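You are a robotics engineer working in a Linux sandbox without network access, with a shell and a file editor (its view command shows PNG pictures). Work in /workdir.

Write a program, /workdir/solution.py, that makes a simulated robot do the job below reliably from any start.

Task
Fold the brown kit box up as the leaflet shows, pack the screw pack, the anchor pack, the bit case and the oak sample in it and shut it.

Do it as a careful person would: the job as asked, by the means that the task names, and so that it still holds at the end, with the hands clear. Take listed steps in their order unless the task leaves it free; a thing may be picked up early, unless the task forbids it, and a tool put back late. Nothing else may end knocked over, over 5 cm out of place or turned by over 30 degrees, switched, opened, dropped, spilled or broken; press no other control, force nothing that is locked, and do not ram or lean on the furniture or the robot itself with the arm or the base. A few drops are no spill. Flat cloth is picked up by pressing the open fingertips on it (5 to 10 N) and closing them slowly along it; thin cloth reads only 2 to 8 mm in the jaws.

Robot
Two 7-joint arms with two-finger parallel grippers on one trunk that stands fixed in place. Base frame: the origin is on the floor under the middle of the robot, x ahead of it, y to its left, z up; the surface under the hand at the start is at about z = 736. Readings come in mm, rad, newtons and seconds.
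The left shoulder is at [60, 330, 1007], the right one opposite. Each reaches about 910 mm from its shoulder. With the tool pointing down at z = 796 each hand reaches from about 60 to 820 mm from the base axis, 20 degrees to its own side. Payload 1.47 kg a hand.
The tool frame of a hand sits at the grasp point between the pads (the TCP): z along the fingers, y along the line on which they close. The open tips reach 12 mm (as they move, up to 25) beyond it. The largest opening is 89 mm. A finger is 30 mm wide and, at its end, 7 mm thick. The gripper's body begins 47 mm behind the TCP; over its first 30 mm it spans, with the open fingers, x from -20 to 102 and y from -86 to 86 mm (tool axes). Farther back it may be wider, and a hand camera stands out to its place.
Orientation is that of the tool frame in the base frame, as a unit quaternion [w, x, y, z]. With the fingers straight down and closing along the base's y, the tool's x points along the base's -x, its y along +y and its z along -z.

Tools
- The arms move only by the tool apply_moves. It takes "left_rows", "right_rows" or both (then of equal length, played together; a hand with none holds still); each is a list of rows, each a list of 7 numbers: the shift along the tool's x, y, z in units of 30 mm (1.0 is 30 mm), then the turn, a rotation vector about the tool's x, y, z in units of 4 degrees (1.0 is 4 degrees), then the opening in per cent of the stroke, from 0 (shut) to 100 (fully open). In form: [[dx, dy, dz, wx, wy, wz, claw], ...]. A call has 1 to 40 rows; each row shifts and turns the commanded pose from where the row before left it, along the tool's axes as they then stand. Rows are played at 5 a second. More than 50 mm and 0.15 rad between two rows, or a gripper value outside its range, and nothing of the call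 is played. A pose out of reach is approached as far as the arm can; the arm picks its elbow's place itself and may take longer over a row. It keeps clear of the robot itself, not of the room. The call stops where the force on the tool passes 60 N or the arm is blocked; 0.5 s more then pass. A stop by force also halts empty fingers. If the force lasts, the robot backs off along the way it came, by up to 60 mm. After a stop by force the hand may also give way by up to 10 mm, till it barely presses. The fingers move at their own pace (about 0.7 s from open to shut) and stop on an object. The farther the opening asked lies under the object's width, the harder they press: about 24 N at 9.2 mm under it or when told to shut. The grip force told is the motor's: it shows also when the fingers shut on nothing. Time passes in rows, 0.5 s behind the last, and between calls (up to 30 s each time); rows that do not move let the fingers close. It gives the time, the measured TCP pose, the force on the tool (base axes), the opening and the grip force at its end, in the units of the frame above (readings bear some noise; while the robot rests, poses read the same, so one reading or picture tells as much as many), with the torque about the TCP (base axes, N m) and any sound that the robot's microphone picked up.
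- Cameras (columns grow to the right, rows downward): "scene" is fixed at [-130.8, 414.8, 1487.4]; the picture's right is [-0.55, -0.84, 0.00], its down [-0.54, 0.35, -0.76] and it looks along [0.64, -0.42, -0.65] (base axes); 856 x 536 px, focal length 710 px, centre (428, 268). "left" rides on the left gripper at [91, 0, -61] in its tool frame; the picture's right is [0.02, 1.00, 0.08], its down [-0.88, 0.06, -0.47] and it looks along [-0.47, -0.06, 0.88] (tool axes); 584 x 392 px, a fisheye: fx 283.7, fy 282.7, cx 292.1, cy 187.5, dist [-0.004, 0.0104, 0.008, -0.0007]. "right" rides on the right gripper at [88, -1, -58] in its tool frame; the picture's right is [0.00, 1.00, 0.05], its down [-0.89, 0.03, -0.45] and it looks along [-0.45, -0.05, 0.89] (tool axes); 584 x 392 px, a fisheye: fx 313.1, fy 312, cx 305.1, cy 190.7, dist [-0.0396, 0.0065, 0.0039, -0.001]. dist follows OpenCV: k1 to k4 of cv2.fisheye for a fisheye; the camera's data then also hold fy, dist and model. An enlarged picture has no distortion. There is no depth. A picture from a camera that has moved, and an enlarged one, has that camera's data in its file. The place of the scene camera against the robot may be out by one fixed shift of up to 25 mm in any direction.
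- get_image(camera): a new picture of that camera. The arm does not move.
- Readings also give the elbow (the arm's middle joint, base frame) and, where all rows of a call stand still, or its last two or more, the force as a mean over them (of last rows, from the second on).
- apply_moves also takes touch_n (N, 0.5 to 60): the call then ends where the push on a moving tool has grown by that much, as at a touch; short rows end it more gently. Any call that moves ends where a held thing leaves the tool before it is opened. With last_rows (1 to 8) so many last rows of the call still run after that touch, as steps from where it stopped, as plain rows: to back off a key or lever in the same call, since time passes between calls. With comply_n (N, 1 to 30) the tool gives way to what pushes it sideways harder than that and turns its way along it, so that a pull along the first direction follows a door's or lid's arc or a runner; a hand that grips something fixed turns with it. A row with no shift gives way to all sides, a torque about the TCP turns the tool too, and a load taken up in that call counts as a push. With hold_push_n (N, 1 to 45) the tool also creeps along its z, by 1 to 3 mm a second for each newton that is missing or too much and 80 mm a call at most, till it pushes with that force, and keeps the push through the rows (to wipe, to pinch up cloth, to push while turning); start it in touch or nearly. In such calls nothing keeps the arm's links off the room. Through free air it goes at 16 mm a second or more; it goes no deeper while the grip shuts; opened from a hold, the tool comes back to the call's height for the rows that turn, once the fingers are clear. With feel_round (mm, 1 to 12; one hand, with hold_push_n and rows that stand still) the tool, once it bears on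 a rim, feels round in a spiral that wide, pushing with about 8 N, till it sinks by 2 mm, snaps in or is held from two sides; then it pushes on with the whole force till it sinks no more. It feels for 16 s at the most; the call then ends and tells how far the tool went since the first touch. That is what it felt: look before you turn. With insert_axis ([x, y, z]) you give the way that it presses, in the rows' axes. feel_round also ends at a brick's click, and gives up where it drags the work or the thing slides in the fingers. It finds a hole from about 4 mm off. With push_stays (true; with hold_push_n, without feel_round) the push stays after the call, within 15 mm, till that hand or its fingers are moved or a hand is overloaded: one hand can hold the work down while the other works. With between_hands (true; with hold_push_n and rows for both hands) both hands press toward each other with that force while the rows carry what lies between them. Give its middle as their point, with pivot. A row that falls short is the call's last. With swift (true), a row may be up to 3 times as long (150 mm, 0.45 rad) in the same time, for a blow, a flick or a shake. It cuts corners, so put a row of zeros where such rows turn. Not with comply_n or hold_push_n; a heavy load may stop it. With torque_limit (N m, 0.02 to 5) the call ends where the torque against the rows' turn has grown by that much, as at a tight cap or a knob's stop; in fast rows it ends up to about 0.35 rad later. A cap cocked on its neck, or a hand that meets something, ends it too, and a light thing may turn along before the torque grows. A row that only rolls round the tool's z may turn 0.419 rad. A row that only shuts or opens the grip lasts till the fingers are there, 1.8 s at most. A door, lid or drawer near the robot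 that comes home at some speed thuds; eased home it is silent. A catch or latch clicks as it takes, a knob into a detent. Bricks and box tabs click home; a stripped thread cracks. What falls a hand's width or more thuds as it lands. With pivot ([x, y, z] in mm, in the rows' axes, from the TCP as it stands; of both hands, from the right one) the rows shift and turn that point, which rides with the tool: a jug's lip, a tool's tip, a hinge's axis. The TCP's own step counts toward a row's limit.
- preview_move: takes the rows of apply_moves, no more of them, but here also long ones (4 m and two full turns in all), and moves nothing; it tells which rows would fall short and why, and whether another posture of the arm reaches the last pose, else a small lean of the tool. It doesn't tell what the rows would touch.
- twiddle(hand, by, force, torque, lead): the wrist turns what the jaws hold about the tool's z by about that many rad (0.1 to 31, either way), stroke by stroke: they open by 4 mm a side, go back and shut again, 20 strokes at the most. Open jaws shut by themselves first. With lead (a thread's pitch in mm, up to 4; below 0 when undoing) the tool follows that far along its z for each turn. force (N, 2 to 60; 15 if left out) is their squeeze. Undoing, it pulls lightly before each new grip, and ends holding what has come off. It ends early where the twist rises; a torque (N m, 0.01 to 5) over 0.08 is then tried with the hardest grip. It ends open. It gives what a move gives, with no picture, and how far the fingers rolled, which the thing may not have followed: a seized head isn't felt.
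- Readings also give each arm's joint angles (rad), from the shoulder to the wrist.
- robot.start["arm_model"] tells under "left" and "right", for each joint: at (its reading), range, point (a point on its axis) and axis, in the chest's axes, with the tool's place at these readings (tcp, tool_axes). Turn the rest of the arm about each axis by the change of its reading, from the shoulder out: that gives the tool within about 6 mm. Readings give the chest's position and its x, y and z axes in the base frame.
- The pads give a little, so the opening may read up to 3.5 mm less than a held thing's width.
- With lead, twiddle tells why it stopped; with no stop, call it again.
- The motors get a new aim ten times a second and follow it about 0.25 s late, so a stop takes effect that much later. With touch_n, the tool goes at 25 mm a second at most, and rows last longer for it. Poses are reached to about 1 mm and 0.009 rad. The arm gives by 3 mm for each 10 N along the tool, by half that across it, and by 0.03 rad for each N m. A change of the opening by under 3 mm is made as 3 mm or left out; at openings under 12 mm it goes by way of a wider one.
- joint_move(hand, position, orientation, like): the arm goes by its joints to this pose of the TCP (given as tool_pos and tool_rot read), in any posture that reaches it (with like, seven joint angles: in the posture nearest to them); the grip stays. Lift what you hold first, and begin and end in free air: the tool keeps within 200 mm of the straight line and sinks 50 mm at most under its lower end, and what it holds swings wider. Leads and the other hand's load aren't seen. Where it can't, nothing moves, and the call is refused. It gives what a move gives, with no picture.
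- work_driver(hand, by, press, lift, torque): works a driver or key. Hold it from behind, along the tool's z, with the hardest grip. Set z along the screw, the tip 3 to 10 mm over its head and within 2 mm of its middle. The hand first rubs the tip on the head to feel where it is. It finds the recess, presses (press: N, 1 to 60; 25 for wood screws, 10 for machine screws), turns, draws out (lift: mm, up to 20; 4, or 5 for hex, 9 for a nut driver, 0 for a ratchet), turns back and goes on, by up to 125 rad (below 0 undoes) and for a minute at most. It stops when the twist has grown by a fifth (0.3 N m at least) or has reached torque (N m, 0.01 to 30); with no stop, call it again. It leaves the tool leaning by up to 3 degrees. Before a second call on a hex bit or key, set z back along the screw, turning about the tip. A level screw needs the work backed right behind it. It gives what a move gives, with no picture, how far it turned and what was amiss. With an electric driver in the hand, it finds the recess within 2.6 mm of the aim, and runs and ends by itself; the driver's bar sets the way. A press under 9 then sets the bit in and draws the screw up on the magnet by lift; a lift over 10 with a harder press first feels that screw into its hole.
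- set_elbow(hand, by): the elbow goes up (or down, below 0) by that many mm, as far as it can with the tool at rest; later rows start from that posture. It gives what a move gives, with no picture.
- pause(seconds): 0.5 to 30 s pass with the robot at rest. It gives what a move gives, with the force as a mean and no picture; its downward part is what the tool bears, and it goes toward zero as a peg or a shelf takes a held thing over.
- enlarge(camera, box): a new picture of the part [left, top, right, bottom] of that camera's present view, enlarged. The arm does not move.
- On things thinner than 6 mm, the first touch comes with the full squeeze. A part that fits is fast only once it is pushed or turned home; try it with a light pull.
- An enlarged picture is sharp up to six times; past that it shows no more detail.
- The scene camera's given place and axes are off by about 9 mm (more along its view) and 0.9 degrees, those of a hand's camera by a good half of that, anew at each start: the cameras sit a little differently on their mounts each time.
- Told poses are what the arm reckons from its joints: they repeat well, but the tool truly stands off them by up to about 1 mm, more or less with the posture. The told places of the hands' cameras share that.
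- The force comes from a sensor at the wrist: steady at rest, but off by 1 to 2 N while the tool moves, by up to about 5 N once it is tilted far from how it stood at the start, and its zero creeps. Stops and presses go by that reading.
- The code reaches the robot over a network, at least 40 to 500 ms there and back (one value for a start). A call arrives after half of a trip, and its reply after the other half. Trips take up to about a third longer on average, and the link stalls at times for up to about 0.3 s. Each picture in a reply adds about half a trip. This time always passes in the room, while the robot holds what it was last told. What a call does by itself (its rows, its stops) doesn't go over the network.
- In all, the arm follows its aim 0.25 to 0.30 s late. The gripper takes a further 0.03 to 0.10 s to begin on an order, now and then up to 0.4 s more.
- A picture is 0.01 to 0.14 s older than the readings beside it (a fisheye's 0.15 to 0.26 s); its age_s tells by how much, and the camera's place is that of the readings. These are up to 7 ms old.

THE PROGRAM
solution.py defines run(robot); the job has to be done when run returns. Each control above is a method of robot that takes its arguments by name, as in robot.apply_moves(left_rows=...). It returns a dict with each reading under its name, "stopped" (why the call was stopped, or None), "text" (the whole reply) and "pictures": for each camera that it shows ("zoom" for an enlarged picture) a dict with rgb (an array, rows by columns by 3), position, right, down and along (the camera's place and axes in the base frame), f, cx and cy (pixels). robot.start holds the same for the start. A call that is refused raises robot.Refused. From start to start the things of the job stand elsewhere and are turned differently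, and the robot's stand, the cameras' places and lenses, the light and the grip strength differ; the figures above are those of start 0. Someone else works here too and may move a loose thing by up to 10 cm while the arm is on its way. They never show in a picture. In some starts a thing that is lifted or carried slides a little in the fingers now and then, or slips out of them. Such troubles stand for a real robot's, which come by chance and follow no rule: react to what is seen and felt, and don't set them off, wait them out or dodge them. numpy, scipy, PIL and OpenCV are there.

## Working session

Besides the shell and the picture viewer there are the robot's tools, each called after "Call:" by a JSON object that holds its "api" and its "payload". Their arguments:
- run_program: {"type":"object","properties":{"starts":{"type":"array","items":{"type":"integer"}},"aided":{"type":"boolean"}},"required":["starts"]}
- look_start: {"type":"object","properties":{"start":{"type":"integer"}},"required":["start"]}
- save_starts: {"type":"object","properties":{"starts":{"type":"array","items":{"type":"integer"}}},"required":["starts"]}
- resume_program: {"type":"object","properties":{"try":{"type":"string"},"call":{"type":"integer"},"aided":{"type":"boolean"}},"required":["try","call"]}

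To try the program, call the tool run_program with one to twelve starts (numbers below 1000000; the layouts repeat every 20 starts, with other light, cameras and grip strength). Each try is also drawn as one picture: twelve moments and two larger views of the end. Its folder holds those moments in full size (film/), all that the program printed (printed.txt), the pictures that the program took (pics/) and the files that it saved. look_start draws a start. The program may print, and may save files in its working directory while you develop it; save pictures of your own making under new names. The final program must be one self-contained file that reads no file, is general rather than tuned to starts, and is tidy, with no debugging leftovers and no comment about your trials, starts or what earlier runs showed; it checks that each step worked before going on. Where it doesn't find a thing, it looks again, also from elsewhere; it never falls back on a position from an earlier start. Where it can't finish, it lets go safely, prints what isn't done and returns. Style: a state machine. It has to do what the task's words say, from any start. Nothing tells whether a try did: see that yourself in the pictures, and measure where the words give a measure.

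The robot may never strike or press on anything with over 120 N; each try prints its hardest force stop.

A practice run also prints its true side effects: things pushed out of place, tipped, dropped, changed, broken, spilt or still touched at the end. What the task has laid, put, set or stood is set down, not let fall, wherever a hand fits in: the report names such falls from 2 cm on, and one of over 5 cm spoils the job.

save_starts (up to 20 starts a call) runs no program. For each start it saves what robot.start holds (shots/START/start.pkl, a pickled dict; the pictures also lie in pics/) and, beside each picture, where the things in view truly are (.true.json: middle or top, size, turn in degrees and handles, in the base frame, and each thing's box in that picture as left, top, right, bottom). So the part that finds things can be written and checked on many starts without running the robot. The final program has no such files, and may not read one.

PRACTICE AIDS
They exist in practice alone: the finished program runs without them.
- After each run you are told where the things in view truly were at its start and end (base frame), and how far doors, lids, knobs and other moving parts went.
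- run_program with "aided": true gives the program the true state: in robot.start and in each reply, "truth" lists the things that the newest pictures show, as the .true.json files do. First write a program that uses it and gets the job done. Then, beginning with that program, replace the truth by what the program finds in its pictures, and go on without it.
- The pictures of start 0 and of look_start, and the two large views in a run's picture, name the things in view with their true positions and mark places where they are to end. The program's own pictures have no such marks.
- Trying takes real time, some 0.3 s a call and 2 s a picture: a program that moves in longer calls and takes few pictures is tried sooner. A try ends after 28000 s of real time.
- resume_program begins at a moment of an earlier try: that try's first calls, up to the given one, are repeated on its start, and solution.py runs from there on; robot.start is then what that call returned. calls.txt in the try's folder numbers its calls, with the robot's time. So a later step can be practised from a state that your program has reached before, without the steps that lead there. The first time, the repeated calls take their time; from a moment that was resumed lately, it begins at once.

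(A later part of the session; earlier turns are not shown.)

Call:
{"api": "run_program", "payload": {"starts": [216,218,220,221,222,224,225,232,233,234], "aided": true}}

```text
start 216: the program ran to its end; ended at 917 s after 429 calls; force stops 0; side effects: none; picture: runs/064_start216/film.png
truly, at the start (base frame, mm): brown kit box middle [414.0, 149.0, 751.0], turned 174.0 degrees; screw pack middle [674.0, -204.0, 758.0], turned 66.0 degrees; brown kit box inside top [414.0, 147.0, 753.0], turned 174.0 degrees; anchor pack middle [637.0, 389.0, 759.0], turned 37.0 degrees; bit case middle [466.0, -331.0, 758.0], turned -6.0 degrees; oak sample middle [522.0, 517.0, 759.0], turned 113.0 degrees; brown kit box lid flap middle [384.0, -142.0, 751.0], turned to 0.0 degrees (shut 90.0, open 0.0); brown kit box lid middle [394.0, -50.0, 751.0], turned to 0.0 degrees (shut 90.0, open 0.0); brown kit box left lid wing middle [519.0, -66.0, 751.0], turned to 0.0 degrees (shut 90.0, open 0.0); brown kit box back wall middle [404.0, 47.0, 751.0], turned to -0.0 degrees (shut 90.0, open 0.0); brown kit box left back ear middle [540.0, 34.0, 751.0], turned to 0.0 degrees (shut 90.0, open 0.0); brown kit box right lid wing middle [268.0, -40.0, 751.0], turned to 0.0 degrees (shut 90.0, open 0.0); brown kit box inner wall middle [431.0, 309.0, 751.0], turned to -0.0 degrees (shut 90.0, open 0.0); brown kit box wall top middle [428.0, 281.0, 751.0], turned to -0.0 degrees (shut 90.0, open 0.0); brown kit box front wall middle [425.0, 251.0, 751.0], turned to -0.0 degrees (shut 90.0, open 0.0); brown kit box right front ear middle [289.0, 267.0, 751.0], turned to -0.0 degrees (shut 90.0, open 0.0)
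truly, at the end (base frame, mm): brown kit box middle [399.0, 66.0, 751.0], turned -179.0 degrees; screw pack middle [338.0, 83.0, 761.0], turned 91.0 degrees; brown kit box inside top [399.0, 65.0, 753.0], turned -179.0 degrees; anchor pack middle [637.0, 389.0, 759.0], turned 37.0 degrees; bit case middle [466.0, -331.0, 758.0], turned -6.0 degrees; oak sample middle [522.0, 517.0, 759.0], turned 113.0 degrees; brown kit box lid flap middle [405.0, -165.0, 894.0], turned to 44.0 degrees (shut 90.0, open 0.0); brown kit box lid middle [403.0, -106.0, 828.0], turned to 0.1 degrees (shut 90.0, open 0.0); brown kit box left lid wing middle [507.0, -94.0, 846.0], turned to 95.2 degrees (shut 90.0, open 0.0); brown kit box right lid wing middle [299.0, -99.0, 846.0], turned to 94.8 degrees (shut 90.0, open 0.0); leaflet middle [739.0, 119.0, 882.0], turned -78.0 degrees; brown kit box back wall middle [401.0, -30.0, 767.0], turned to 38.4 degrees (shut 90.0, open 0.0); brown kit box left back ear middle [483.0, -5.0, 778.0], turned to 88.3 degrees (shut 90.0, open 0.0); brown kit box right back ear middle [319.0, -9.0, 778.0], turned to 89.4 degrees (shut 90.0, open 0.0); brown kit box left front ear middle [477.0, 142.0, 778.0], turned to 89.6 degrees (shut 90.0, open 0.0); brown kit box wall top middle [397.0, 140.0, 803.0], turned to 89.0 degrees (shut 90.0, open 0.0)
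truly, parts that move: brown kit box lid flap turns from 90 (shut) to 0 (open) degrees: 0 at the start, -1.1 to 88.1 on the way, 44 at the end; brown kit box lid turns from 90 (shut) to 0 (open) degrees: 0 at the start, -0.5 to 12.7 on the way, 0.1 at the end; brown kit box left lid wing turns from 90 (shut) to 0 (open) degrees: 0 at the start, 0 to 172 on the way, 95.2 at the end; brown kit box back wall turns from 90 (shut) to 0 (open) degrees: -0 at the start, -0 to 52.5 on the way, 38.4 at the end; brown kit box left back ear turns from 90 (shut) to 0 (open) degrees: 0 at the start, -0.7 to 156.2 on the way, 88.3 at the end; brown kit box right lid wing turns from 90 (shut) to 0 (open) degrees: 0 at the start, 0 to 171.5 on the way, 94.8 at the end; brown kit box inner wall turns from 90 (shut) to 0 (open) degrees: -0 at the start, -0.8 to 100.6 on the way, 90.2 at the end; brown kit box wall top turns from 90 (shut) to 0 (open) degrees: -0 at the start, -1 to 98.4 on the way, 89 at the end
Stopped, because the anchor pack could not be gripped. Not done: packing the anchor pack, packing the bit case, packing the oak sample, shutting the lid.

start 218: the program ran to its end; ended at 732 s after 373 calls; force stops 0; side effects: none; picture: runs/064_start218/film.png
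truly, at the start (base frame, mm): brown kit box middle [536.0, 81.0, 750.0], turned 162.0 degrees; screw pack middle [611.0, 435.0, 758.0], turned 98.0 degrees; brown kit box inside top [535.0, 80.0, 752.0], turned 162.0 degrees; anchor pack middle [577.0, -334.0, 758.0], turned 127.0 degrees; bit case middle [733.0, -324.0, 758.0], turned 10.0 degrees; oak sample middle [753.0, 338.0, 758.0], turned -70.0 degrees; brown kit box lid flap middle [450.0, -188.0, 750.0], turned to 0.0 degrees (shut 90.0, open 0.0); brown kit box right front ear middle [443.0, 219.0, 750.0], turned to -0.0 degrees (shut 90.0, open 0.0); brown kit box lid middle [477.0, -102.0, 750.0], turned to -0.0 degrees (shut 90.0, open 0.0); brown kit box right side middle [412.0, 121.0, 750.0], turned to 0.0 degrees (shut 90.0, open 0.0); brown kit box left lid wing middle [590.0, -142.0, 750.0], turned to 0.0 degrees (shut 90.0, open 0.0); brown kit box right lid wing middle [362.0, -69.0, 750.0], turned to 0.0 degrees (shut 90.0, open 0.0); brown kit box front wall middle [566.0, 176.0, 750.0], turned to -0.0 degrees (shut 90.0, open 0.0); brown kit box wall top middle [574.0, 201.0, 750.0], turned to -0.0 degrees (shut 90.0, open 0.0); brown kit box right back ear middle [382.0, 27.0, 750.0], turned to 0.0 degrees (shut 90.0, open 0.0); brown kit box inner wall middle [582.0, 226.0, 750.0], turned to 0.0 degrees (shut 90.0, open 0.0)
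truly, at the end (base frame, mm): brown kit box wall top middle [463.0, 181.0, 797.0], turned to 86.6 degrees (shut 90.0, open 0.0); brown kit box front wall middle [463.0, 184.0, 774.0], turned to 89.4 degrees (shut 90.0, open 0.0); brown kit box inner wall middle [463.0, 177.0, 774.0], turned to 92.5 degrees (shut 90.0, open 0.0); brown kit box back wall middle [467.0, 31.0, 773.0], turned to 87.3 degrees (shut 90.0, open 0.0); brown kit box lid flap middle [463.0, 172.0, 775.0], turned to 85.7 degrees (shut 90.0, open 0.0); brown kit box lid middle [465.0, 101.0, 795.0], turned to 93.9 degrees (shut 90.0, open 0.0); brown kit box left lid wing middle [567.0, 106.0, 777.0], turned to 91.2 degrees (shut 90.0, open 0.0); brown kit box right side middle [358.0, 105.0, 774.0], turned to 89.5 degrees (shut 90.0, open 0.0); brown kit box left side middle [572.0, 111.0, 774.0], turned to 89.4 degrees (shut 90.0, open 0.0)
truly, parts that move: brown kit box lid flap turns from 90 (shut) to 0 (open) degrees: 0 at the start, -0.5 to 99.8 on the way, 85.7 at the end; brown kit box right front ear turns from 90 (shut) to 0 (open) degrees: -0 at the start, -0 to 152.8 on the way, 89.6 at the end; brown kit box lid turns from 90 (shut) to 0 (open) degrees: -0 at the start, -0.4 to 93.9 on the way, 93.9 at the end; brown kit box right side turns from 90 (shut) to 0 (open) degrees: 0 at the start, 0 to 131.3 on the way, 89.5 at the end; brown kit box left lid wing turns from 90 (shut) to 0 (open) degrees: 0 at the start, 0 to 166.8 on the way, 91.2 at the end; brown kit box right lid wing turns from 90 (shut) to 0 (open) degrees: 0 at the start, -0.2 to 166.6 on the way, 91 at the end; brown kit box front wall turns from 90 (shut) to 0 (open) degrees: -0 at the start, -0 to 90.6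 on the way, 89.4 at the end; brown kit box wall top turns from 90 (shut) to 0 (open) degrees: -0 at the start, -0.9 to 98.6 on the way, 86.6 at the end

start 220: the program ran to its end; ended at 723 s after 398 calls; force stops 0; side effects: none; picture: runs/064_start220/film.png
truly, at the start (base frame, mm): brown kit box middle [477.0, 32.0, 738.0], turned 141.0 degrees; screw pack middle [778.0, -273.0, 745.0], turned 60.0 degrees; brown kit box inside top [476.0, 31.0, 739.0], turned 141.0 degrees; anchor pack middle [453.0, 421.0, 746.0], turned -161.0 degrees; bit case middle [550.0, 312.0, 746.0], turned 163.0 degrees; oak sample middle [588.0, -276.0, 745.0], turned -9.0 degrees; brown kit box right front ear middle [442.0, 198.0, 738.0], turned to -0.0 degrees (shut 90.0, open 0.0); brown kit box inner wall middle [582.0, 160.0, 738.0], turned to -0.0 degrees (shut 90.0, open 0.0); brown kit box wall top middle [563.0, 137.0, 738.0], turned to -0.0 degrees (shut 90.0, open 0.0); brown kit box front wall middle [544.0, 114.0, 738.0], turned to -0.0 degrees (shut 90.0, open 0.0); brown kit box right side middle [374.0, 116.0, 738.0], turned to 0.0 degrees (shut 90.0, open 0.0); brown kit box right back ear middle [308.0, 35.0, 738.0], turned to 0.0 degrees (shut 90.0, open 0.0); brown kit box left front ear middle [647.0, 29.0, 738.0], turned to -0.0 degrees (shut 90.0, open 0.0); brown kit box back wall middle [410.0, -50.0, 738.0], turned to -0.0 degrees (shut 90.0, open 0.0); brown kit box left side middle [580.0, -53.0, 738.0], turned to 0.0 degrees (shut 90.0, open 0.0); leaflet middle [813.0, 30.0, 869.0], turned -76.0 degrees
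truly, at the end (base frame, mm): brown kit box wall top middle [430.0, 141.0, 792.0], turned to 88.4 degrees (shut 90.0, open 0.0); brown kit box front wall middle [430.0, 145.0, 765.0], turned to 89.5 degrees (shut 90.0, open 0.0); brown kit box back wall middle [434.0, -14.0, 765.0], turned to 87.9 degrees (shut 90.0, open 0.0); brown kit box inner wall middle [430.0, 137.0, 765.0], turned to 90.9 degrees (shut 90.0, open 0.0); brown kit box lid flap middle [430.0, 133.0, 765.0], turned to 86.3 degrees (shut 90.0, open 0.0); brown kit box lid middle [432.0, 59.0, 790.0], turned to 93.6 degrees (shut 90.0, open 0.0); brown kit box left side middle [539.0, 68.0, 765.0], turned to 89.5 degrees (shut 90.0, open 0.0); brown kit box right side middle [326.0, 63.0, 765.0], turned to 89.5 degrees (shut 90.0, open 0.0)
truly, parts that move: brown kit box right front ear turns from 90 (shut) to 0 (open) degrees: -0 at the start, -0 to 151.9 on the way, 89.6 at the end; brown kit box inner wall turns from 90 (shut) to 0 (open) degrees: -0 at the start, -0.8 to 109.2 on the way, 90.9 at the end; brown kit box wall top turns from 90 (shut) to 0 (open) degrees: -0 at the start, -1.2 to 98.2 on the way, 88.4 at the end; brown kit box front wall turns from 90 (shut) to 0 (open) degrees: -0 at the start, -0 to 90.5 on the way, 89.5 at the end; brown kit box right side turns from 90 (shut) to 0 (open) degrees: 0 at the start, 0 to 132.7 on the way, 89.5 at the end; brown kit box right back ear turns from 90 (shut) to 0 (open) degrees: 0 at the start, 0 to 156.9 on the way, 89.5 at the end; brown kit box left front ear turns from 90 (shut) to 0 (open) degrees: -0 at the start, -0.9 to 148.7 on the way, 89.6 at the end; brown kit box back wall turns from 90 (shut) to 0 (open) degrees: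 -0 at the start, -0 to 90.5 on the way, 87.9 at the end

start 221: the program ran to its end; ended at 715 s after 385 calls; force stops 0; side effects: none; picture: runs/064_start221/film.png
truly, at the start (base frame, mm): brown kit box middle [535.0, 29.0, 737.0], turned -168.0 degrees; screw pack middle [786.0, 353.0, 745.0], turned 152.0 degrees; brown kit box inside top [535.0, 28.0, 738.0], turned -168.0 degrees; anchor pack middle [709.0, -367.0, 744.0], turned 114.0 degrees; bit case middle [467.0, 385.0, 744.0], turned 109.0 degrees; oak sample middle [549.0, -371.0, 744.0], turned -49.0 degrees; brown kit box right back ear middle [425.0, -100.0, 737.0], turned to 0.0 degrees (shut 90.0, open 0.0); brown kit box right lid wing middle [457.0, -199.0, 737.0], turned to 0.0 degrees (shut 90.0, open 0.0); brown kit box back wall middle [556.0, -74.0, 737.0], turned to -0.0 degrees (shut 90.0, open 0.0); brown kit box lid middle [576.0, -171.0, 737.0], turned to 0.0 degrees (shut 90.0, open 0.0); brown kit box right side middle [404.0, 2.0, 737.0], turned to 0.0 degrees (shut 90.0, open 0.0); brown kit box lid flap middle [595.0, -265.0, 737.0], turned to 0.0 degrees (shut 90.0, open 0.0); brown kit box inner wall middle [501.0, 189.0, 737.0], turned to -0.0 degrees (shut 90.0, open 0.0); brown kit box wall top middle [507.0, 161.0, 737.0], turned to -0.0 degrees (shut 90.0, open 0.0); brown kit box right front ear middle [383.0, 106.0, 737.0], turned to -0.0 degrees (shut 90.0, open 0.0); brown kit box front wall middle [513.0, 132.0, 737.0], turned to -0.0 degrees (shut 90.0, open 0.0)
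truly, at the end (base frame, mm): brown kit box wall top middle [472.0, 220.0, 789.0], turned to 89.5 degrees (shut 90.0, open 0.0); brown kit box front wall middle [472.0, 223.0, 763.0], turned to 89.5 degrees (shut 90.0, open 0.0); brown kit box back wall middle [476.0, 64.0, 763.0], turned to 87.7 degrees (shut 90.0, open 0.0); brown kit box inner wall middle [472.0, 216.0, 764.0], turned to 89.8 degrees (shut 90.0, open 0.0); brown kit box lid flap middle [472.0, 212.0, 764.0], turned to 86.3 degrees (shut 90.0, open 0.0); brown kit box lid middle [474.0, 137.0, 788.0], turned to 93.5 degrees (shut 90.0, open 0.0); brown kit box right lid wing middle [372.0, 137.0, 767.0], turned to 92.7 degrees (shut 90.0, open 0.0); brown kit box left side middle [581.0, 147.0, 763.0], turned to 89.5 degrees (shut 90.0, open 0.0); brown kit box right side middle [367.0, 141.0, 763.0], turned to 89.5 degrees (shut 90.0, open 0.0); leaflet middle [856.0, -70.0, 868.0], turned -92.0 degrees
truly, parts that move: brown kit box right back ear turns from 90 (shut) to 0 (open) degrees: 0 at the start, 0 to 157.4 on the way, 89.5 at the end; brown kit box right lid wing turns from 90 (shut) to 0 (open) degrees: 0 at the start, -0.9 to 170.2 on the way, 92.7 at the end; brown kit box back wall turns from 90 (shut) to 0 (open) degrees: -0 at the start, -0 to 90.5 on the way, 87.7 at the end; brown kit box lid turns from 90 (shut) to 0 (open) degrees: 0 at the start, -0.6 to 93.5 on the way, 93.5 at the end; brown kit box right side turns from 90 (shut) to 0 (open) degrees: 0 at the start, 0 to 132.2 on the way, 89.5 at the end; brown kit box lid flap turns from 90 (shut) to 0 (open) degrees: 0 at the start, -1.1 to 104.1 on the way, 86.3 at the end; brown kit box inner wall turns from 90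 (shut) to 0 (open) degrees: -0 at the start, -0.9 to 100 on the way, 89.8 at the end; brown kit box wall top turns from 90 (shut) to 0 (open) degrees: -0 at the start, -1.2 to 98.3 on the way, 89.5 at the end

start 222: the program ran to its end; ended at 698 s after 408 calls; force stops 0; side effects: none; picture: runs/064_start222/film.png
truly, at the start (base frame, mm): brown kit box middle [498.0, 156.0, 748.0], turned -167.0 degrees; screw pack middle [618.0, -263.0, 756.0], turned -82.0 degrees; brown kit box inside top [498.0, 155.0, 749.0], turned -167.0 degrees; anchor pack middle [641.0, 471.0, 756.0], turned -150.0 degrees; bit case middle [451.0, -201.0, 754.0], turned 8.0 degrees; oak sample middle [553.0, 408.0, 755.0], turned -153.0 degrees; brown kit box right lid wing middle [426.0, -73.0, 748.0], turned to 0.0 degrees (shut 90.0, open 0.0); brown kit box lid middle [544.0, -43.0, 748.0], turned to 0.0 degrees (shut 90.0, open 0.0); brown kit box right back ear middle [394.0, 25.0, 748.0], turned to 0.0 degrees (shut 90.0, open 0.0); brown kit box back wall middle [521.0, 54.0, 748.0], turned to -0.0 degrees (shut 90.0, open 0.0); brown kit box lid flap middle [565.0, -136.0, 748.0], turned to 0.0 degrees (shut 90.0, open 0.0); brown kit box right side middle [370.0, 127.0, 748.0], turned to 0.0 degrees (shut 90.0, open 0.0); brown kit box left lid wing middle [663.0, -19.0, 748.0], turned to 0.0 degrees (shut 90.0, open 0.0); brown kit box left back ear middle [649.0, 84.0, 748.0], turned to 0.0 degrees (shut 90.0, open 0.0); brown kit box inner wall middle [463.0, 308.0, 748.0], turned to -0.0 degrees (shut 90.0, open 0.0); brown kit box wall top middle [469.0, 284.0, 748.0], turned to -0.0 degrees (shut 90.0, open 0.0)
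truly, at the end (base frame, mm): brown kit box inside top [485.0, 173.0, 749.0], turned -179.0 degrees; brown kit box wall top middle [484.0, 254.0, 792.0], turned to 88.6 degrees (shut 90.0, open 0.0); brown kit box back wall middle [487.0, 91.0, 770.0], turned to 87.3 degrees (shut 90.0, open 0.0); brown kit box front wall middle [484.0, 257.0, 770.0], turned to 89.3 degrees (shut 90.0, open 0.0); brown kit box inner wall middle [484.0, 250.0, 771.0], turned to 90.5 degrees (shut 90.0, open 0.0); brown kit box lid middle [486.0, 167.0, 789.0], turned to 94.8 degrees (shut 90.0, open 0.0); brown kit box right lid wing middle [381.0, 168.0, 773.0], turned to 89.0 degrees (shut 90.0, open 0.0); brown kit box left side middle [595.0, 177.0, 770.0], turned to 89.4 degrees (shut 90.0, open 0.0); brown kit box right side middle [376.0, 172.0, 770.0], turned to 89.4 degrees (shut 90.0, open 0.0); leaflet middle [864.0, 50.0, 879.0], turned -104.0 degrees
truly, parts that move: brown kit box right lid wing turns from 90 (shut) to 0 (open) degrees: 0 at the start, -1.4 to 165.1 on the way, 89 at the end; brown kit box lid turns from 90 (shut) to 0 (open) degrees: 0 at the start, -0.6 to 94.8 on the way, 94.8 at the end; brown kit box right back ear turns from 90 (shut) to 0 (open) degrees: 0 at the start, 0 to 159.2 on the way, 89.4 at the end; brown kit box back wall turns from 90 (shut) to 0 (open) degrees: -0 at the start, -0 to 90.6 on the way, 87.3 at the end; brown kit box lid flap turns from 90 (shut) to 0 (open) degrees: 0 at the start, -1.4 to 97.1 on the way, 84.8 at the end; brown kit box right side turns from 90 (shut) to 0 (open) degrees: 0 at the start, 0 to 132.7 on the way, 89.4 at the end; brown kit box left lid wing turns from 90 (shut) to 0 (open) degrees: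 0 at the start, 0 to 156.4 on the way, 87.6 at the end; brown kit box left back ear turns from 90 (shut) to 0 (open) degrees: 0 at the start, 0 to 156.7 on the way, 89.4 at the end

start 224: the program ran to its end; ended at 734 s after 383 calls; force stops 0; side effects: kit box hangs over the edge; picture: runs/064_start224/film.png
truly, at the start (base frame, mm): brown kit box middle [631.0, -71.0, 748.0], turned 3.0 degrees; screw pack middle [603.0, -355.0, 756.0], turned -3.0 degrees; brown kit box inside top [631.0, -70.0, 749.0], turned 3.0 degrees; anchor pack middle [503.0, -345.0, 756.0], turned 78.0 degrees; bit case middle [512.0, 363.0, 755.0], turned 66.0 degrees; oak sample middle [887.0, 219.0, 755.0], turned 4.0 degrees; brown kit box left front ear middle [512.0, -177.0, 748.0], turned to -0.0 degrees (shut 90.0, open 0.0); brown kit box left lid wing middle [509.0, 120.0, 748.0], turned to 0.0 degrees (shut 90.0, open 0.0); brown kit box inner wall middle [638.0, -226.0, 748.0], turned to -0.0 degrees (shut 90.0, open 0.0); brown kit box wall top middle [637.0, -198.0, 748.0], turned to -0.0 degrees (shut 90.0, open 0.0); brown kit box front wall middle [636.0, -170.0, 748.0], turned to -0.0 degrees (shut 90.0, open 0.0); brown kit box left back ear middle [503.0, 22.0, 748.0], turned to 0.0 degrees (shut 90.0, open 0.0); brown kit box lid flap middle [618.0, 211.0, 748.0], turned to 0.0 degrees (shut 90.0, open 0.0); brown kit box left side middle [508.0, -77.0, 748.0], turned to 0.0 degrees (shut 90.0, open 0.0); brown kit box lid middle [622.0, 122.0, 748.0], turned to 0.0 degrees (shut 90.0, open 0.0); brown kit box back wall middle [627.0, 28.0, 748.0], turned to -0.0 degrees (shut 90.0, open 0.0)
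truly, at the end (base frame, mm): brown kit box inside top [472.0, -122.0, 749.0], turned 0.0 degrees; brown kit box wall top middle [471.0, -195.0, 797.0], turned to 87.1 degrees (shut 90.0, open 0.0); brown kit box front wall middle [471.0, -198.0, 773.0], turned to 89.4 degrees (shut 90.0, open 0.0); brown kit box back wall middle [472.0, -48.0, 773.0], turned to 87.5 degrees (shut 90.0, open 0.0); brown kit box inner wall middle [472.0, -191.0, 773.0], turned to 92.1 degrees (shut 90.0, open 0.0); brown kit box lid flap middle [472.0, -187.0, 775.0], turned to 86.5 degrees (shut 90.0, open 0.0); brown kit box lid middle [472.0, -116.0, 796.0], turned to 93.2 degrees (shut 90.0, open 0.0); brown kit box left lid wing middle [378.0, -119.0, 777.0], turned to 91.4 degrees (shut 90.0, open 0.0); brown kit box left side middle [373.0, -123.0, 773.0], turned to 89.3 degrees (shut 90.0, open 0.0); brown kit box right side middle [571.0, -124.0, 773.0], turned to 89.3 degrees (shut 90.0, open 0.0)
truly, parts that move: brown kit box left front ear turns from 90 (shut) to 0 (open) degrees: -0 at the start, -0.2 to 152 on the way, 89.6 at the end; brown kit box left lid wing turns from 90 (shut) to 0 (open) degrees: 0 at the start, -0.2 to 167 on the way, 91.4 at the end; brown kit box inner wall turns from 90 (shut) to 0 (open) degrees: -0 at the start, -1.5 to 109.6 on the way, 92.1 at the end; brown kit box wall top turns from 90 (shut) to 0 (open) degrees: -0 at the start, -1.5 to 98.4 on the way, 87.1 at the end; brown kit box front wall turns from 90 (shut) to 0 (open) degrees: -0 at the start, -0 to 93.4 on the way, 89.4 at the end; brown kit box left back ear turns from 90 (shut) to 0 (open) degrees: 0 at the start, -0.2 to 160 on the way, 89.5 at the end; brown kit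 box lid flap turns from 90 (shut) to 0 (open) degrees: 0 at the start, -0.7 to 105.3 on the way, 86.5 at the end; brown kit box left side turns from 90 (shut) to 0 (open) degrees: 0 at the start, 0 to 134.3 on the way, 89.3 at the end

start 225: the program ran to its end; ended at 772 s after 399 calls; force stops 0; side effects: none; picture: runs/064_start225/film.png
truly, at the start (base frame, mm): brown kit box middle [469.0, -77.0, 743.0], turned 25.0 degrees; screw pack middle [498.0, -368.0, 751.0], turned -87.0 degrees; brown kit box inside top [468.0, -76.0, 744.0], turned 25.0 degrees; anchor pack middle [392.0, 409.0, 750.0], turned -83.0 degrees; bit case middle [636.0, -404.0, 749.0], turned -64.0 degrees; oak sample middle [581.0, 394.0, 750.0], turned -132.0 degrees; brown kit box right lid wing middle [493.0, 163.0, 743.0], turned to 0.0 degrees (shut 90.0, open 0.0); brown kit box lid middle [383.0, 109.0, 743.0], turned to -0.0 degrees (shut 90.0, open 0.0); brown kit box lid flap middle [342.0, 196.0, 743.0], turned to 0.0 degrees (shut 90.0, open 0.0); brown kit box right back ear middle [546.0, 74.0, 743.0], turned to 0.0 degrees (shut 90.0, open 0.0); brown kit box back wall middle [425.0, 18.0, 743.0], turned to -0.0 degrees (shut 90.0, open 0.0); brown kit box left lid wing middle [270.0, 60.0, 743.0], turned to 0.0 degrees (shut 90.0, open 0.0); brown kit box left front ear middle [394.0, -232.0, 743.0], turned to -0.0 degrees (shut 90.0, open 0.0); brown kit box front wall middle [513.0, -173.0, 743.0], turned to -0.0 degrees (shut 90.0, open 0.0); brown kit box left side middle [348.0, -133.0, 743.0], turned to 0.0 degrees (shut 90.0, open 0.0); brown kit box wall top middle [525.0, -198.0, 743.0], turned to -0.0 degrees (shut 90.0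, open 0.0)
truly, at the end (base frame, mm): brown kit box wall top middle [452.0, -179.0, 791.0], turned to 89.9 degrees (shut 90.0, open 0.0); brown kit box front wall middle [452.0, -183.0, 767.0], turned to 89.4 degrees (shut 90.0, open 0.0); brown kit box back wall middle [454.0, -19.0, 767.0], turned to 87.5 degrees (shut 90.0, open 0.0); brown kit box inner wall middle [452.0, -176.0, 767.0], turned to 89.3 degrees (shut 90.0, open 0.0); brown kit box lid middle [453.0, -94.0, 787.0], turned to 94.8 degrees (shut 90.0, open 0.0); brown kit box left lid wing middle [348.0, -96.0, 769.0], turned to 90.3 degrees (shut 90.0, open 0.0); brown kit box left side middle [344.0, -100.0, 767.0], turned to 89.6 degrees (shut 90.0, open 0.0); brown kit box right side middle [562.0, -102.0, 767.0], turned to 89.6 degrees (shut 90.0, open 0.0)
truly, parts that move: brown kit box right lid wing turns from 90 (shut) to 0 (open) degrees: 0 at the start, 0 to 160.6 on the way, 87.8 at the end; brown kit box lid turns from 90 (shut) to 0 (open) degrees: -0 at the start, -0.7 to 94.8 on the way, 94.8 at the end; brown kit box lid flap turns from 90 (shut) to 0 (open) degrees: 0 at the start, -0.4 to 100.3 on the way, 84.9 at the end; brown kit box right back ear turns from 90 (shut) to 0 (open) degrees: 0 at the start, -3.2 to 157.9 on the way, 89.5 at the end; brown kit box back wall turns from 90 (shut) to 0 (open) degrees: -0 at the start, -0 to 90.5 on the way, 87.5 at the end; brown kit box left lid wing turns from 90 (shut) to 0 (open) degrees: 0 at the start, -1.4 to 166.1 on the way, 90.3 at the end; brown kit box left front ear turns from 90 (shut) to 0 (open) degrees: -0 at the start, -0 to 150.4 on the way, 89.6 at the end; brown kit box front wall turns from 90 (shut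) to 0 (open) degrees: -0 at the start, -0 to 90.5 on the way, 89.4 at the end

start 232: the program ran to its end; ended at 697 s after 391 calls; force stops 0; side effects: none; picture: runs/064_start232/film.png
truly, at the start (base frame, mm): brown kit box middle [437.0, 38.0, 743.0], turned -154.0 degrees; screw pack middle [438.0, -348.0, 751.0], turned -27.0 degrees; brown kit box inside top [438.0, 37.0, 745.0], turned -154.0 degrees; anchor pack middle [322.0, 370.0, 751.0], turned -51.0 degrees; bit case middle [649.0, -270.0, 750.0], turned 107.0 degrees; oak sample middle [413.0, 350.0, 751.0], turned -86.0 degrees; brown kit box wall top middle [383.0, 147.0, 743.0], turned to -0.0 degrees (shut 90.0, open 0.0); brown kit box inner wall middle [371.0, 171.0, 743.0], turned to -0.0 degrees (shut 90.0, open 0.0); brown kit box front wall middle [395.0, 123.0, 743.0], turned to -0.0 degrees (shut 90.0, open 0.0); brown kit box left front ear middle [514.0, 187.0, 743.0], turned to -0.0 degrees (shut 90.0, open 0.0); brown kit box right lid wing middle [409.0, -185.0, 743.0], turned to 0.0 degrees (shut 90.0, open 0.0); brown kit box lid middle [519.0, -126.0, 743.0], turned to -0.0 degrees (shut 90.0, open 0.0); brown kit box right back ear middle [358.0, -106.0, 743.0], turned to 0.0 degrees (shut 90.0, open 0.0); brown kit box back wall middle [480.0, -47.0, 743.0], turned to -0.0 degrees (shut 90.0, open 0.0); brown kit box left side middle [558.0, 98.0, 743.0], turned to 0.0 degrees (shut 90.0, open 0.0); brown kit box lid flap middle [557.0, -203.0, 743.0], turned to 0.0 degrees (shut 90.0, open 0.0)
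truly, at the end (base frame, mm): brown kit box wall top middle [436.0, 129.0, 791.0], turned to 89.2 degrees (shut 90.0, open 0.0); brown kit box front wall middle [436.0, 132.0, 768.0], turned to 89.4 degrees (shut 90.0, open 0.0); brown kit box inner wall middle [437.0, 125.0, 768.0], turned to 89.9 degrees (shut 90.0, open 0.0); brown kit box back wall middle [440.0, -10.0, 768.0], turned to 87.4 degrees (shut 90.0, open 0.0); brown kit box lid flap middle [437.0, 121.0, 768.0], turned to 85.6 degrees (shut 90.0, open 0.0); brown kit box lid middle [438.0, 54.0, 790.0], turned to 94.1 degrees (shut 90.0, open 0.0); brown kit box right side middle [327.0, 59.0, 768.0], turned to 89.7 degrees (shut 90.0, open 0.0); brown kit box left side middle [549.0, 64.0, 768.0], turned to 89.4 degrees (shut 90.0, open 0.0); leaflet middle [769.0, 174.0, 875.0], turned -74.0 degrees
truly, parts that move: brown kit box wall top turns from 90 (shut) to 0 (open) degrees: -0 at the start, -0.9 to 98.6 on the way, 89.2 at the end; brown kit box inner wall turns from 90 (shut) to 0 (open) degrees: -0 at the start, -0.6 to 100 on the way, 89.9 at the end; brown kit box front wall turns from 90 (shut) to 0 (open) degrees: -0 at the start, -0 to 90.6 on the way, 89.4 at the end; brown kit box left front ear turns from 90 (shut) to 0 (open) degrees: -0 at the start, -0.3 to 150.2 on the way, 89.6 at the end; brown kit box right lid wing turns from 90 (shut) to 0 (open) degrees: 0 at the start, -0.4 to 168.9 on the way, 88.3 at the end; brown kit box lid turns from 90 (shut) to 0 (open) degrees: -0 at the start, -0.2 to 94.1 on the way, 94.1 at the end; brown kit box right back ear turns from 90 (shut) to 0 (open) degrees: 0 at the start, 0 to 158.1 on the way, 89.4 at the end; brown kit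 box back wall turns from 90 (shut) to 0 (open) degrees: -0 at the start, -0.2 to 90.5 on the way, 87.4 at the end

start 233: the program ran to its end; ended at 673 s after 367 calls; force stops 0; side effects: none; picture: runs/064_start233/film.png
truly, at the start (base frame, mm): brown kit box middle [493.0, 67.0, 735.0], turned -174.0 degrees; screw pack middle [481.0, 463.0, 743.0], turned -119.0 degrees; brown kit box inside top [494.0, 65.0, 737.0], turned -174.0 degrees; anchor pack middle [396.0, -290.0, 743.0], turned -78.0 degrees; bit case middle [557.0, -358.0, 742.0], turned 82.0 degrees; oak sample middle [589.0, 476.0, 743.0], turned 94.0 degrees; brown kit box right lid wing middle [404.0, -164.0, 735.0], turned to 0.0 degrees (shut 90.0, open 0.0); brown kit box lid middle [516.0, -148.0, 735.0], turned to 0.0 degrees (shut 90.0, open 0.0); brown kit box right back ear middle [382.0, -56.0, 735.0], turned to 0.0 degrees (shut 90.0, open 0.0); brown kit box back wall middle [505.0, -43.0, 735.0], turned to -0.0 degrees (shut 90.0, open 0.0); brown kit box inner wall middle [476.0, 235.0, 735.0], turned to -0.0 degrees (shut 90.0, open 0.0); brown kit box right front ear middle [359.0, 163.0, 735.0], turned to -0.0 degrees (shut 90.0, open 0.0); brown kit box wall top middle [479.0, 206.0, 735.0], turned to -0.0 degrees (shut 90.0, open 0.0); brown kit box front wall middle [482.0, 177.0, 735.0], turned to -0.0 degrees (shut 90.0, open 0.0); brown kit box lid flap middle [527.0, -249.0, 735.0], turned to 0.0 degrees (shut 90.0, open 0.0); brown kit box right side middle [370.0, 54.0, 735.0], turned to 0.0 degrees (shut 90.0, open 0.0)
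truly, at the end (base frame, mm): brown kit box wall top middle [461.0, 189.0, 788.0], turned to 90.2 degrees (shut 90.0, open 0.0); brown kit box front wall middle [461.0, 193.0, 762.0], turned to 89.5 degrees (shut 90.0, open 0.0); brown kit box back wall middle [467.0, 22.0, 762.0], turned to 87.7 degrees (shut 90.0, open 0.0); brown kit box inner wall middle [461.0, 186.0, 762.0], turned to 89.1 degrees (shut 90.0, open 0.0); brown kit box lid flap middle [461.0, 181.0, 761.0], turned to 85.8 degrees (shut 90.0, open 0.0); brown kit box lid middle [464.0, 101.0, 785.0], turned to 94.0 degrees (shut 90.0, open 0.0); brown kit box left lid wing middle [556.0, 107.0, 765.0], turned to 90.6 degrees (shut 90.0, open 0.0); brown kit box right lid wing middle [372.0, 100.0, 765.0], turned to 92.4 degrees (shut 90.0, open 0.0); brown kit box right side middle [366.0, 104.0, 762.0], turned to 89.5 degrees (shut 90.0, open 0.0); brown kit box left side middle [561.0, 112.0, 762.0], turned to 89.5 degrees (shut 90.0, open 0.0)
truly, parts that move: brown kit box right lid wing turns from 90 (shut) to 0 (open) degrees: 0 at the start, 0 to 169.6 on the way, 92.4 at the end; brown kit box lid turns from 90 (shut) to 0 (open) degrees: 0 at the start, -1 to 94 on the way, 94 at the end; brown kit box right back ear turns from 90 (shut) to 0 (open) degrees: 0 at the start, 0 to 157.3 on the way, 89.5 at the end; brown kit box back wall turns from 90 (shut) to 0 (open) degrees: -0 at the start, -0 to 90.5 on the way, 87.7 at the end; brown kit box inner wall turns from 90 (shut) to 0 (open) degrees: -0 at the start, -0.9 to 100.2 on the way, 89.1 at the end; brown kit box right front ear turns from 90 (shut) to 0 (open) degrees: -0 at the start, -0 to 150.8 on the way, 89.6 at the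 end; brown kit box wall top turns from 90 (shut) to 0 (open) degrees: -0 at the start, -1.2 to 98.3 on the way, 90.2 at the end; brown kit box front wall turns from 90 (shut) to 0 (open) degrees: -0 at the start, -0 to 90.5 on the way, 89.5 at the end

start 234: the program ran to its end; ended at 740 s after 366 calls; force stops 0; side effects: none; picture: runs/064_start234/film.png
truly, at the start (base frame, mm): brown kit box middle [507.0, 134.0, 740.0], turned -153.0 degrees; screw pack middle [526.0, -232.0, 748.0], turned -161.0 degrees; brown kit box inside top [508.0, 132.0, 742.0], turned -153.0 degrees; anchor pack middle [606.0, 598.0, 748.0], turned 33.0 degrees; bit case middle [612.0, -270.0, 748.0], turned 109.0 degrees; oak sample middle [389.0, 486.0, 748.0], turned -158.0 degrees; brown kit box right back ear middle [437.0, -17.0, 740.0], turned to 0.0 degrees (shut 90.0, open 0.0); brown kit box right lid wing middle [492.0, -102.0, 740.0], turned to 0.0 degrees (shut 90.0, open 0.0); brown kit box back wall middle [554.0, 43.0, 740.0], turned to -0.0 degrees (shut 90.0, open 0.0); brown kit box lid middle [598.0, -44.0, 740.0], turned to 0.0 degrees (shut 90.0, open 0.0); brown kit box right side middle [390.0, 73.0, 740.0], turned to 0.0 degrees (shut 90.0, open 0.0); brown kit box lid flap middle [641.0, -126.0, 740.0], turned to 0.0 degrees (shut 90.0, open 0.0); brown kit box inner wall middle [434.0, 275.0, 740.0], turned to -0.0 degrees (shut 90.0, open 0.0); brown kit box wall top middle [447.0, 250.0, 740.0], turned to -0.0 degrees (shut 90.0, open 0.0); brown kit box front wall middle [460.0, 225.0, 740.0], turned to -0.0 degrees (shut 90.0, open 0.0); brown kit box right front ear middle [343.0, 166.0, 740.0], turned to -0.0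 degrees (shut 90.0, open 0.0)
truly, at the end (base frame, mm): brown kit box wall top middle [468.0, 204.0, 791.0], turned to 89.9 degrees (shut 90.0, open 0.0); brown kit box front wall middle [468.0, 207.0, 766.0], turned to 89.4 degrees (shut 90.0, open 0.0); brown kit box back wall middle [472.0, 51.0, 766.0], turned to 87.5 degrees (shut 90.0, open 0.0); brown kit box inner wall middle [468.0, 200.0, 766.0], turned to 89.3 degrees (shut 90.0, open 0.0); brown kit box lid flap middle [468.0, 195.0, 768.0], turned to 86.4 degrees (shut 90.0, open 0.0); brown kit box right back ear middle [393.0, 54.0, 766.0], turned to 89.4 degrees (shut 90.0, open 0.0); brown kit box lid middle [470.0, 123.0, 790.0], turned to 93.3 degrees (shut 90.0, open 0.0); brown kit box right lid wing middle [369.0, 123.0, 770.0], turned to 93.8 degrees (shut 90.0, open 0.0); brown kit box left side middle [576.0, 132.0, 766.0], turned to 89.4 degrees (shut 90.0, open 0.0); brown kit box right side middle [363.0, 127.0, 766.0], turned to 89.4 degrees (shut 90.0, open 0.0); leaflet middle [839.0, 242.0, 872.0], turned -102.0 degrees
truly, parts that move: brown kit box right back ear turns from 90 (shut) to 0 (open) degrees: 0 at the start, 0 to 158 on the way, 89.4 at the end; brown kit box right lid wing turns from 90 (shut) to 0 (open) degrees: 0 at the start, -0.3 to 171.3 on the way, 93.8 at the end; brown kit box back wall turns from 90 (shut) to 0 (open) degrees: -0 at the start, -0 to 90.5 on the way, 87.5 at the end; brown kit box lid turns from 90 (shut) to 0 (open) degrees: 0 at the start, -0.5 to 93.3 on the way, 93.3 at the end; brown kit box right side turns from 90 (shut) to 0 (open) degrees: 0 at the start, 0 to 131.7 on the way, 89.4 at the end; brown kit box lid flap turns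 from 90 (shut) to 0 (open) degrees: 0 at the start, -1.3 to 104.3 on the way, 86.4 at the end; brown kit box inner wall turns from 90 (shut) to 0 (open) degrees: -0 at the start, -1 to 104.3 on the way, 89.3 at the end; brown kit box wall top turns from 90 (shut) to 0 (open) degrees: -0 at the start, -1.2 to 98 on the way, 89.9 at the end
```

```bash
cd /workdir; dev/s . '^!!|Error|File |REM [^h]|thud' 200; grep -A14 -m1 '== pack_anchor' runs/064_start216/log.txt | cut -c1-170; grep seen runs/064_start216/log.txt | head -12; grep -E '^==|fit share' runs/064_start224/log.txt | cut -c1-55 | paste - - | head -24
```

```text
# runs/064_start216
!! TROUBLE pack_anchor the anchor pack could not be gripped
!! TROUBLE pack_anchor the anchor pack could not be gripped
!! TROUBLE pack_anchor the anchor pack could not be gripped
# runs/064_start218
# runs/064_start220
# runs/064_start221
# runs/064_start222
!! TROUBLE fold_front_ears an ear did not stay folded in
!! TROUBLE fold_front_ears an ear did not stay folded in
# runs/064_start224
# runs/064_start225
# runs/064_start232
# runs/064_start233
# runs/064_start234
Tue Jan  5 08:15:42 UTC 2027
== pack_anchor call 268 t 566 E[0 2 0]-1 bw=39 fw=90 iw=90 lbe=88 lf=44 lfe=90 lid=0 llw=95 ls=88 rbe=90 rfe=89 rlw=95 rs=90 wt=89
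269 cruise:11 B [-0.5 259.2 250.2] f[0 0 0] w0 E[0 2 0]-1 
270 cruise:11 F [-245.6 -314.9 147.4] f[0 0 0] w89 E[0 2 0]-1 
271 confirm:2 get_image E[0 2 0]-1 
 seen 
272 cruise:11 F [0.2 -261.9 249.5] f[0 0 0] w0 E[0 2 0]-1 
273 look_with_both:4 F [-100.7 -277.3 241.1] f[0 0 0] w0 el-51 B [-87.5 312.8 241.4] f[0 0 0] w0 E[0 2 0]-1 
274 look_with_both:4 F [-118.2 -278.8 240.1] f[1 0 0] w0 el-57 B [-101.8 320.5 240.1] f[0 0 0] w0 E[0 2 0]-1 
275 look_with_both:5 get_image E[0 2 0]-1 
276 look_with_both:5 get_image E[0 2 0]-1 
 seen oak 68x44 c0.8 e[0 -2]0; bit 117x28 c0.8 e[-1 -1]0; anc 62x41 c0.8 e[0 0]-2
277 cruise:11 B [-30.4 281.2 245.2] f[-1 0 0] w0 E[0 2 0]-1 
278 cruise:11 B [-0.4 260.8 249.9] f[0 0 0] w0 E[0 2 0]-1 
279 cruise:11 F [-223.2 -308.2 222.3] f[0 0 0] w0 E[0 2 0]-1 
280 cruise:11 F [-246.3 -314. 147.3] f[0 0 0] w89 el48 E[0 2 0]-1 
 seen oak 70x44 c0.9 e[-1 -2]-1; bit 115x28 c0.9 e[1 1]-1; scr 76x49 c0.9 e[0 -1]0; anc 62x42 c0.9 e[0 -1]0
 seen scr 76x49 c0.9 e[0 0]0
 seen scr 76x48 c0.9 e[0 0]0
 seen 
 seen oak 68x44 c0.8 e[0 -2]0; bit 117x28 c0.8 e[-1 -1]0; anc 62x41 c0.8 e[0 0]-2
 seen 
 seen oak 69x44 c0.8 e[-1 -2]0; bit 117x28 c0.8 e[1 -1]-1; anc 62x41 c0.8 e[1 0]-3
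 seen 
 seen oak 69x44 c0.8 e[-1 -2]0; bit 116x28 c0.8 e[0 -1]0; anc 62x41 c0.9 e[1 0]-2
 seen 
 seen oak 68x44 c0.8 e[0 -2]-1; bit 117x28 c0.9 e[0 -2]0; anc 62x41 c0.9 e[1 0]-2
 seen 
== survey call 0 t 0 	 fit share 0.98 sp 0.57 at [631. -71.3 2.9] z=745 w=197
 fit share 0.97 sp 0.20 at [630.8 -71.6 2.9] z=746 w=19	 fit share 0.97 sp 0.16 at [630.8 -71.7 2.9] z=746 w=19
== fold_far_side call 20 t 35 E[0 1 0]0 	 fit share 0.99 sp 0.15 at [571.9 -86.4 -0. ] 
 fit share 0.57 sp 0.17 at [576.8 -89.8 0.1] 	 fit share 0.52 sp 0.18 at [577.7 -92.4 -0.9] s+=80
== fold_near_side call 55 t 114 E[0 0 0]-0 rs=78	 fit share 0.53 sp 0.25 at [590. -90. 0.4] s+=80 s-=79
== fold_back_ears call 73 t 154 E[1 0 0]-0 ls=78 rs=78	 fit share 0.90 sp 0.20 at [481. -75.2 0.3] s+=80 s-=79
 fit share 0.70 sp 0.42 at [482.4 -74.5 0.4] s+=81 s-=8	 fit share 0.73 sp 0.31 at [484.7 -75. -0.1] e++=95 e-+
== fold_front_ears call 103 t 219 E[-1 1 0]0 lbe=91 ls=	 fit share 0.72 sp 0.20 at [487.1 -77.8 -0.2] e++=94 e-
 fit share 0.77 sp 0.20 at [488. -78.6 -0.2] e++=94 e-+	== crease_inner_wall call 121 t 254 E[0 1 0]0 lbe=91 lf
 fit share 0.63 sp 0.23 at [491.9 -78.9 -0.9] e++=95 e-	== roll_front_wall call 148 t 314 E[0 0 0]-0 fw=50 iw=0
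 fit share 0.62 sp 1.08 at [492.8 -79.2 -0.8] e++=94 e-	 fit share 0.64 sp 1.10 at [493.5 -78.5 -0.8] e++=95 e-
 fit share 0.64 sp 0.61 at [492.8 -79.1 -0.8] e++=94 e-	== lock_tabs call 191 t 381 E[1 1 0]-0 fw=90 iw=102 lbe
== raise_back_wall call 195 t 388 E[2 2 0]-0 fw=90 iw=9	 fit share 0.68 sp 0.18 at [497.2 -76.1 -2. ] 
== fold_wings call 218 t 438 E[1 0 0]-0 fw=90 iw=91 lbe	== fold_flap call 235 t 478 E[-1 0 0]-1 bw=50 fw=90 iw=
 fit share 0.59 sp 0.21 at [475. -120.4 0.2] back=36 li	== pack_screw call 254 t 508 E[0 0 0]-0 bw=50 fw=90 iw=
 fit share 0.64 sp 0.18 at [474.7 -121.1 0.2] back=36 l	== pack_anchor call 273 t 542 E[1 1 0]-0 bw=39 fw=90 iw
 fit share 0.68 sp 0.16 at [475.5 -120.7 0.2] back=36 l	== pack_bit call 296 t 583 E[-3 1 0]-0 bw=39 fw=90 iw=9
 fit share 0.70 sp 0.15 at [472.2 -120.4 0.4] back=38 l	== pack_oak call 316 t 618 E[1 0 0]-0 bw=39 fw=90 iw=93
 fit share 0.67 sp 0.23 at [473.2 -120.7 0.7] back=37 l	== shut_lid call 349 t 676 E[0 1 0]-1 bw=39 fw=90 iw=93
 fit share 0.61 sp 0.20 at [472.5 -119.9 -0. ] back=36 	 fit share 0.59 sp 0.27 at [471.2 -123.6 -0.4] back=90 
== END call 383 t 734 E[1 1 0]0 bw=88 fw=90 iw=93 lbe=8	
```

```bash
cd /workdir && ls runs/064_start216/pics | grep png | tail -4; sed -n '/== fold_front_ears/,/== crease/p' runs/064_start222/log.txt | grep -v get_image | cut -c1-150 | head -50
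```

```text
468_left.png
473_left.png
474_right.png
479_left.png
== fold_front_ears call 120 t 226 E[0 0 0]-0 lbe=88 ls=72 rbe=91 rs=73
121 let_go:2 F [0.9 -40.1 17.4] f[0 -1 0] w71 E[0 0 0]-0 
122 let_go:2 F [-0.4 -124.5 149.2] f[0 0 0] w0 E[0 0 0]-0 
123 hold:10 B [0.2 50.8 85.2] f[0 1 0] w57 el-59 E[0 0 0]-0 
124 hold:11 B [-0.1 50.8 19.8] f[0 1 0] w57 el-70 E[0 0 0]-0 
125 hold:12 B [-1.2 50.6 11.9] f[0 0 0] w57 el-71 E[0 -1 0]-0 
126 hold:14 B [-2.6 49.3 11.2] f[8 10 39] w62 el-73 E[-1 -1 0]-0 
128 locate:4 F [-0.8 -126. 149.8] f[0 0 0] w0 E[-1 -2 0]-0 
 fit share 0.49 sp 0.26 at [476. 165.8 180. ] e++=97 e-+=89 s+=76 s-=74
130 fold_ears:18 F [147.6 -100.8 15. ] f[0 0 0] w0 E[0 0 0]-0 
131 fold_ears:19 F [84.1 -52.8 18.5] f[0 -1 0] w0 rfe=152 rs=75 E[-1 -1 0]-0 
132 fold_ears:20 F [86.7 -112.3 85.9] f[0 0 0] w0 rfe=77 E[-1 -1 0]-0 
133 fold_ears:18 F [-147. -101.1 14.7] f[0 -1 0] w0 E[-1 -1 0]-0 
134 fold_ears:19 F [-83.6 -52.3 18.4] f[1 -1 0] w0 lfe=150 ls=74 E[-2 -2 0]-0 
135 fold_ears:20 F [-86.3 -112.3 85.6] f[0 -1 0] w0 lfe=76 E[-2 -2 0]-0 
137 locate:4 F [-0.6 -125.2 150. ] f[0 0 0] w0 E[-2 -2 0]-0 
 fit share 0.53 sp 0.20 at [478.4 168. 180.1] e++=96 e-+=88 e+-=84 e--=43 s+=76 s-=77
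!! TROUBLE fold_front_ears an ear did not stay folded in
139 withdraw:10 F [1.5 -123. 150. ] f[0 0 0] w0 E[0 0 0]-0 
140 withdraw:10 B [3.8 53.6 27.8] f[0 0 0] w56 el-67 E[1 0 0]-0 
141 withdraw:10 B [-0.7 50.3 129.4] f[0 0 0] w56 el-46 E[1 0 0]-0 
== fold_front_ears call 141 t 261 E[1 0 0]-0 lbe=88 lfe=76 ls=74 rbe=91 rfe=77 rs=75
142 hold:10 B [-0.5 50.3 84.6] f[0 1 0] w56 el-54 E[1 0 0]-0 
143 hold:11 B [0.2 50.8 19.7] f[0 0 0] w56 el-65 E[1 0 0]-0 
144 hold:12 B [-0.1 50.9 12. ] f[0 1 1] w56 el-65 E[0 -1 0]-0 
145 hold:14 B [-2.2 49.8 10.8] f[8 11 38] w62 el-67 E[0 -1 0]-0 
147 locate:4 F [-0. -124.8 150.3] f[0 0 0] w0 E[-1 -2 0]-0 
 fit share 0.55 sp 0.19 at [478.6 169.6 180. ] e++=97 e-+=87 e+-=84 e--=47 s+=76 s-=77
149 fold_ears:18 F [-147.4 -101.7 14.4] f[0 -1 0] w0 E[0 0 0]0 
150 fold_ears:19 F [-82.6 -52.4 18. ] f[1 -1 0] w0 lfe=149 ls=72 E[0 -1 0]0 
151 fold_ears:20 F [-86.5 -112.5 85.4] f[0 -1 0] w0 lfe=79 E[-1 -1 0]0 
153 locate:4 F [-0.1 -125. 150.3] f[0 -1 0] w0 E[-1 -1 0]0 
 fit share 0.56 sp 0.19 at [480.1 171. 180. ] e++=97 e-+=88 e+-=83 e--=48 s+=75 s-=76
!! TROUBLE fold_front_ears an ear did not stay folded in
155 withdraw:10 F [1.2 -123.5 150.1] f[0 -1 0] w0 E[0 0 0]-0 
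156 withdraw:10 B [2. 53.9 27.8] f[0 0 0] w56 el-64 E[1 0 0]-0 
157 withdraw:10 B [-1. 50.4 128.8] f[0 1 -1] w56 E[1 0 0]-0 
== fold_front_ears call 157 t 283 E[1 0 0]-0 lbe=88 lfe=79 ls=72 rbe=91 rfe=77 rs=75
158 hold:10 B [0.3 50. 85. ] f[0 0 0] w56 el-49 E[1 0 0]-0 
159 hold:11 B [-0.7 51.5 19.5] f[0 1 0] w56 el-59 E[1 0 0]-0 
160 hold:12 B [-1.2 50.8 12. ] f[0 1 1] w56 el-60 E[1 0 0]-0 
161 hold:14 B [-2.2 50.2 10.9] f[8 11 38] w62 el-61 E[0 -1 0]-0 
163 locate:4 F [0. -125.1 150. ] f[0 -1 0] w0 E[0 -1 0]-0 
 fit share 0.56 sp 0.19 at [480. 172. 180.] e++=97 e-+=89 e+-=84 e--=48 s+=75 s-=76
165 fold_ears:18 F [-146.3 -102.1 13.6] f[0 -1 -1] w0 E[0 0 0]0 
166 fold_ears:19 F [-83.5 -52. 18.4] f[1 -1 0] w0 lfe=150 E[0 -1 0]0 
167 fold_ears:20 F [-86.7 -113.1 86.1] f[0 0 0] w0 lfe=81 E[-1 -1 0]0 
169 locate:4 F [-0.1 -125.2 149.6] f[0 -1 0] w0 E[-1 -1 0]0 
 fit share 0.51 sp 0.20 at [481. 173.2 179.9] e++=96 e-+=88 e+-=82 e--=128 s+=76 s-=75
== crease_inner_wall call 170 t 302 E[0 0 0]0 lbe=88 lfe=81 ls=72 rbe=91 rfe=77 rs=75
```

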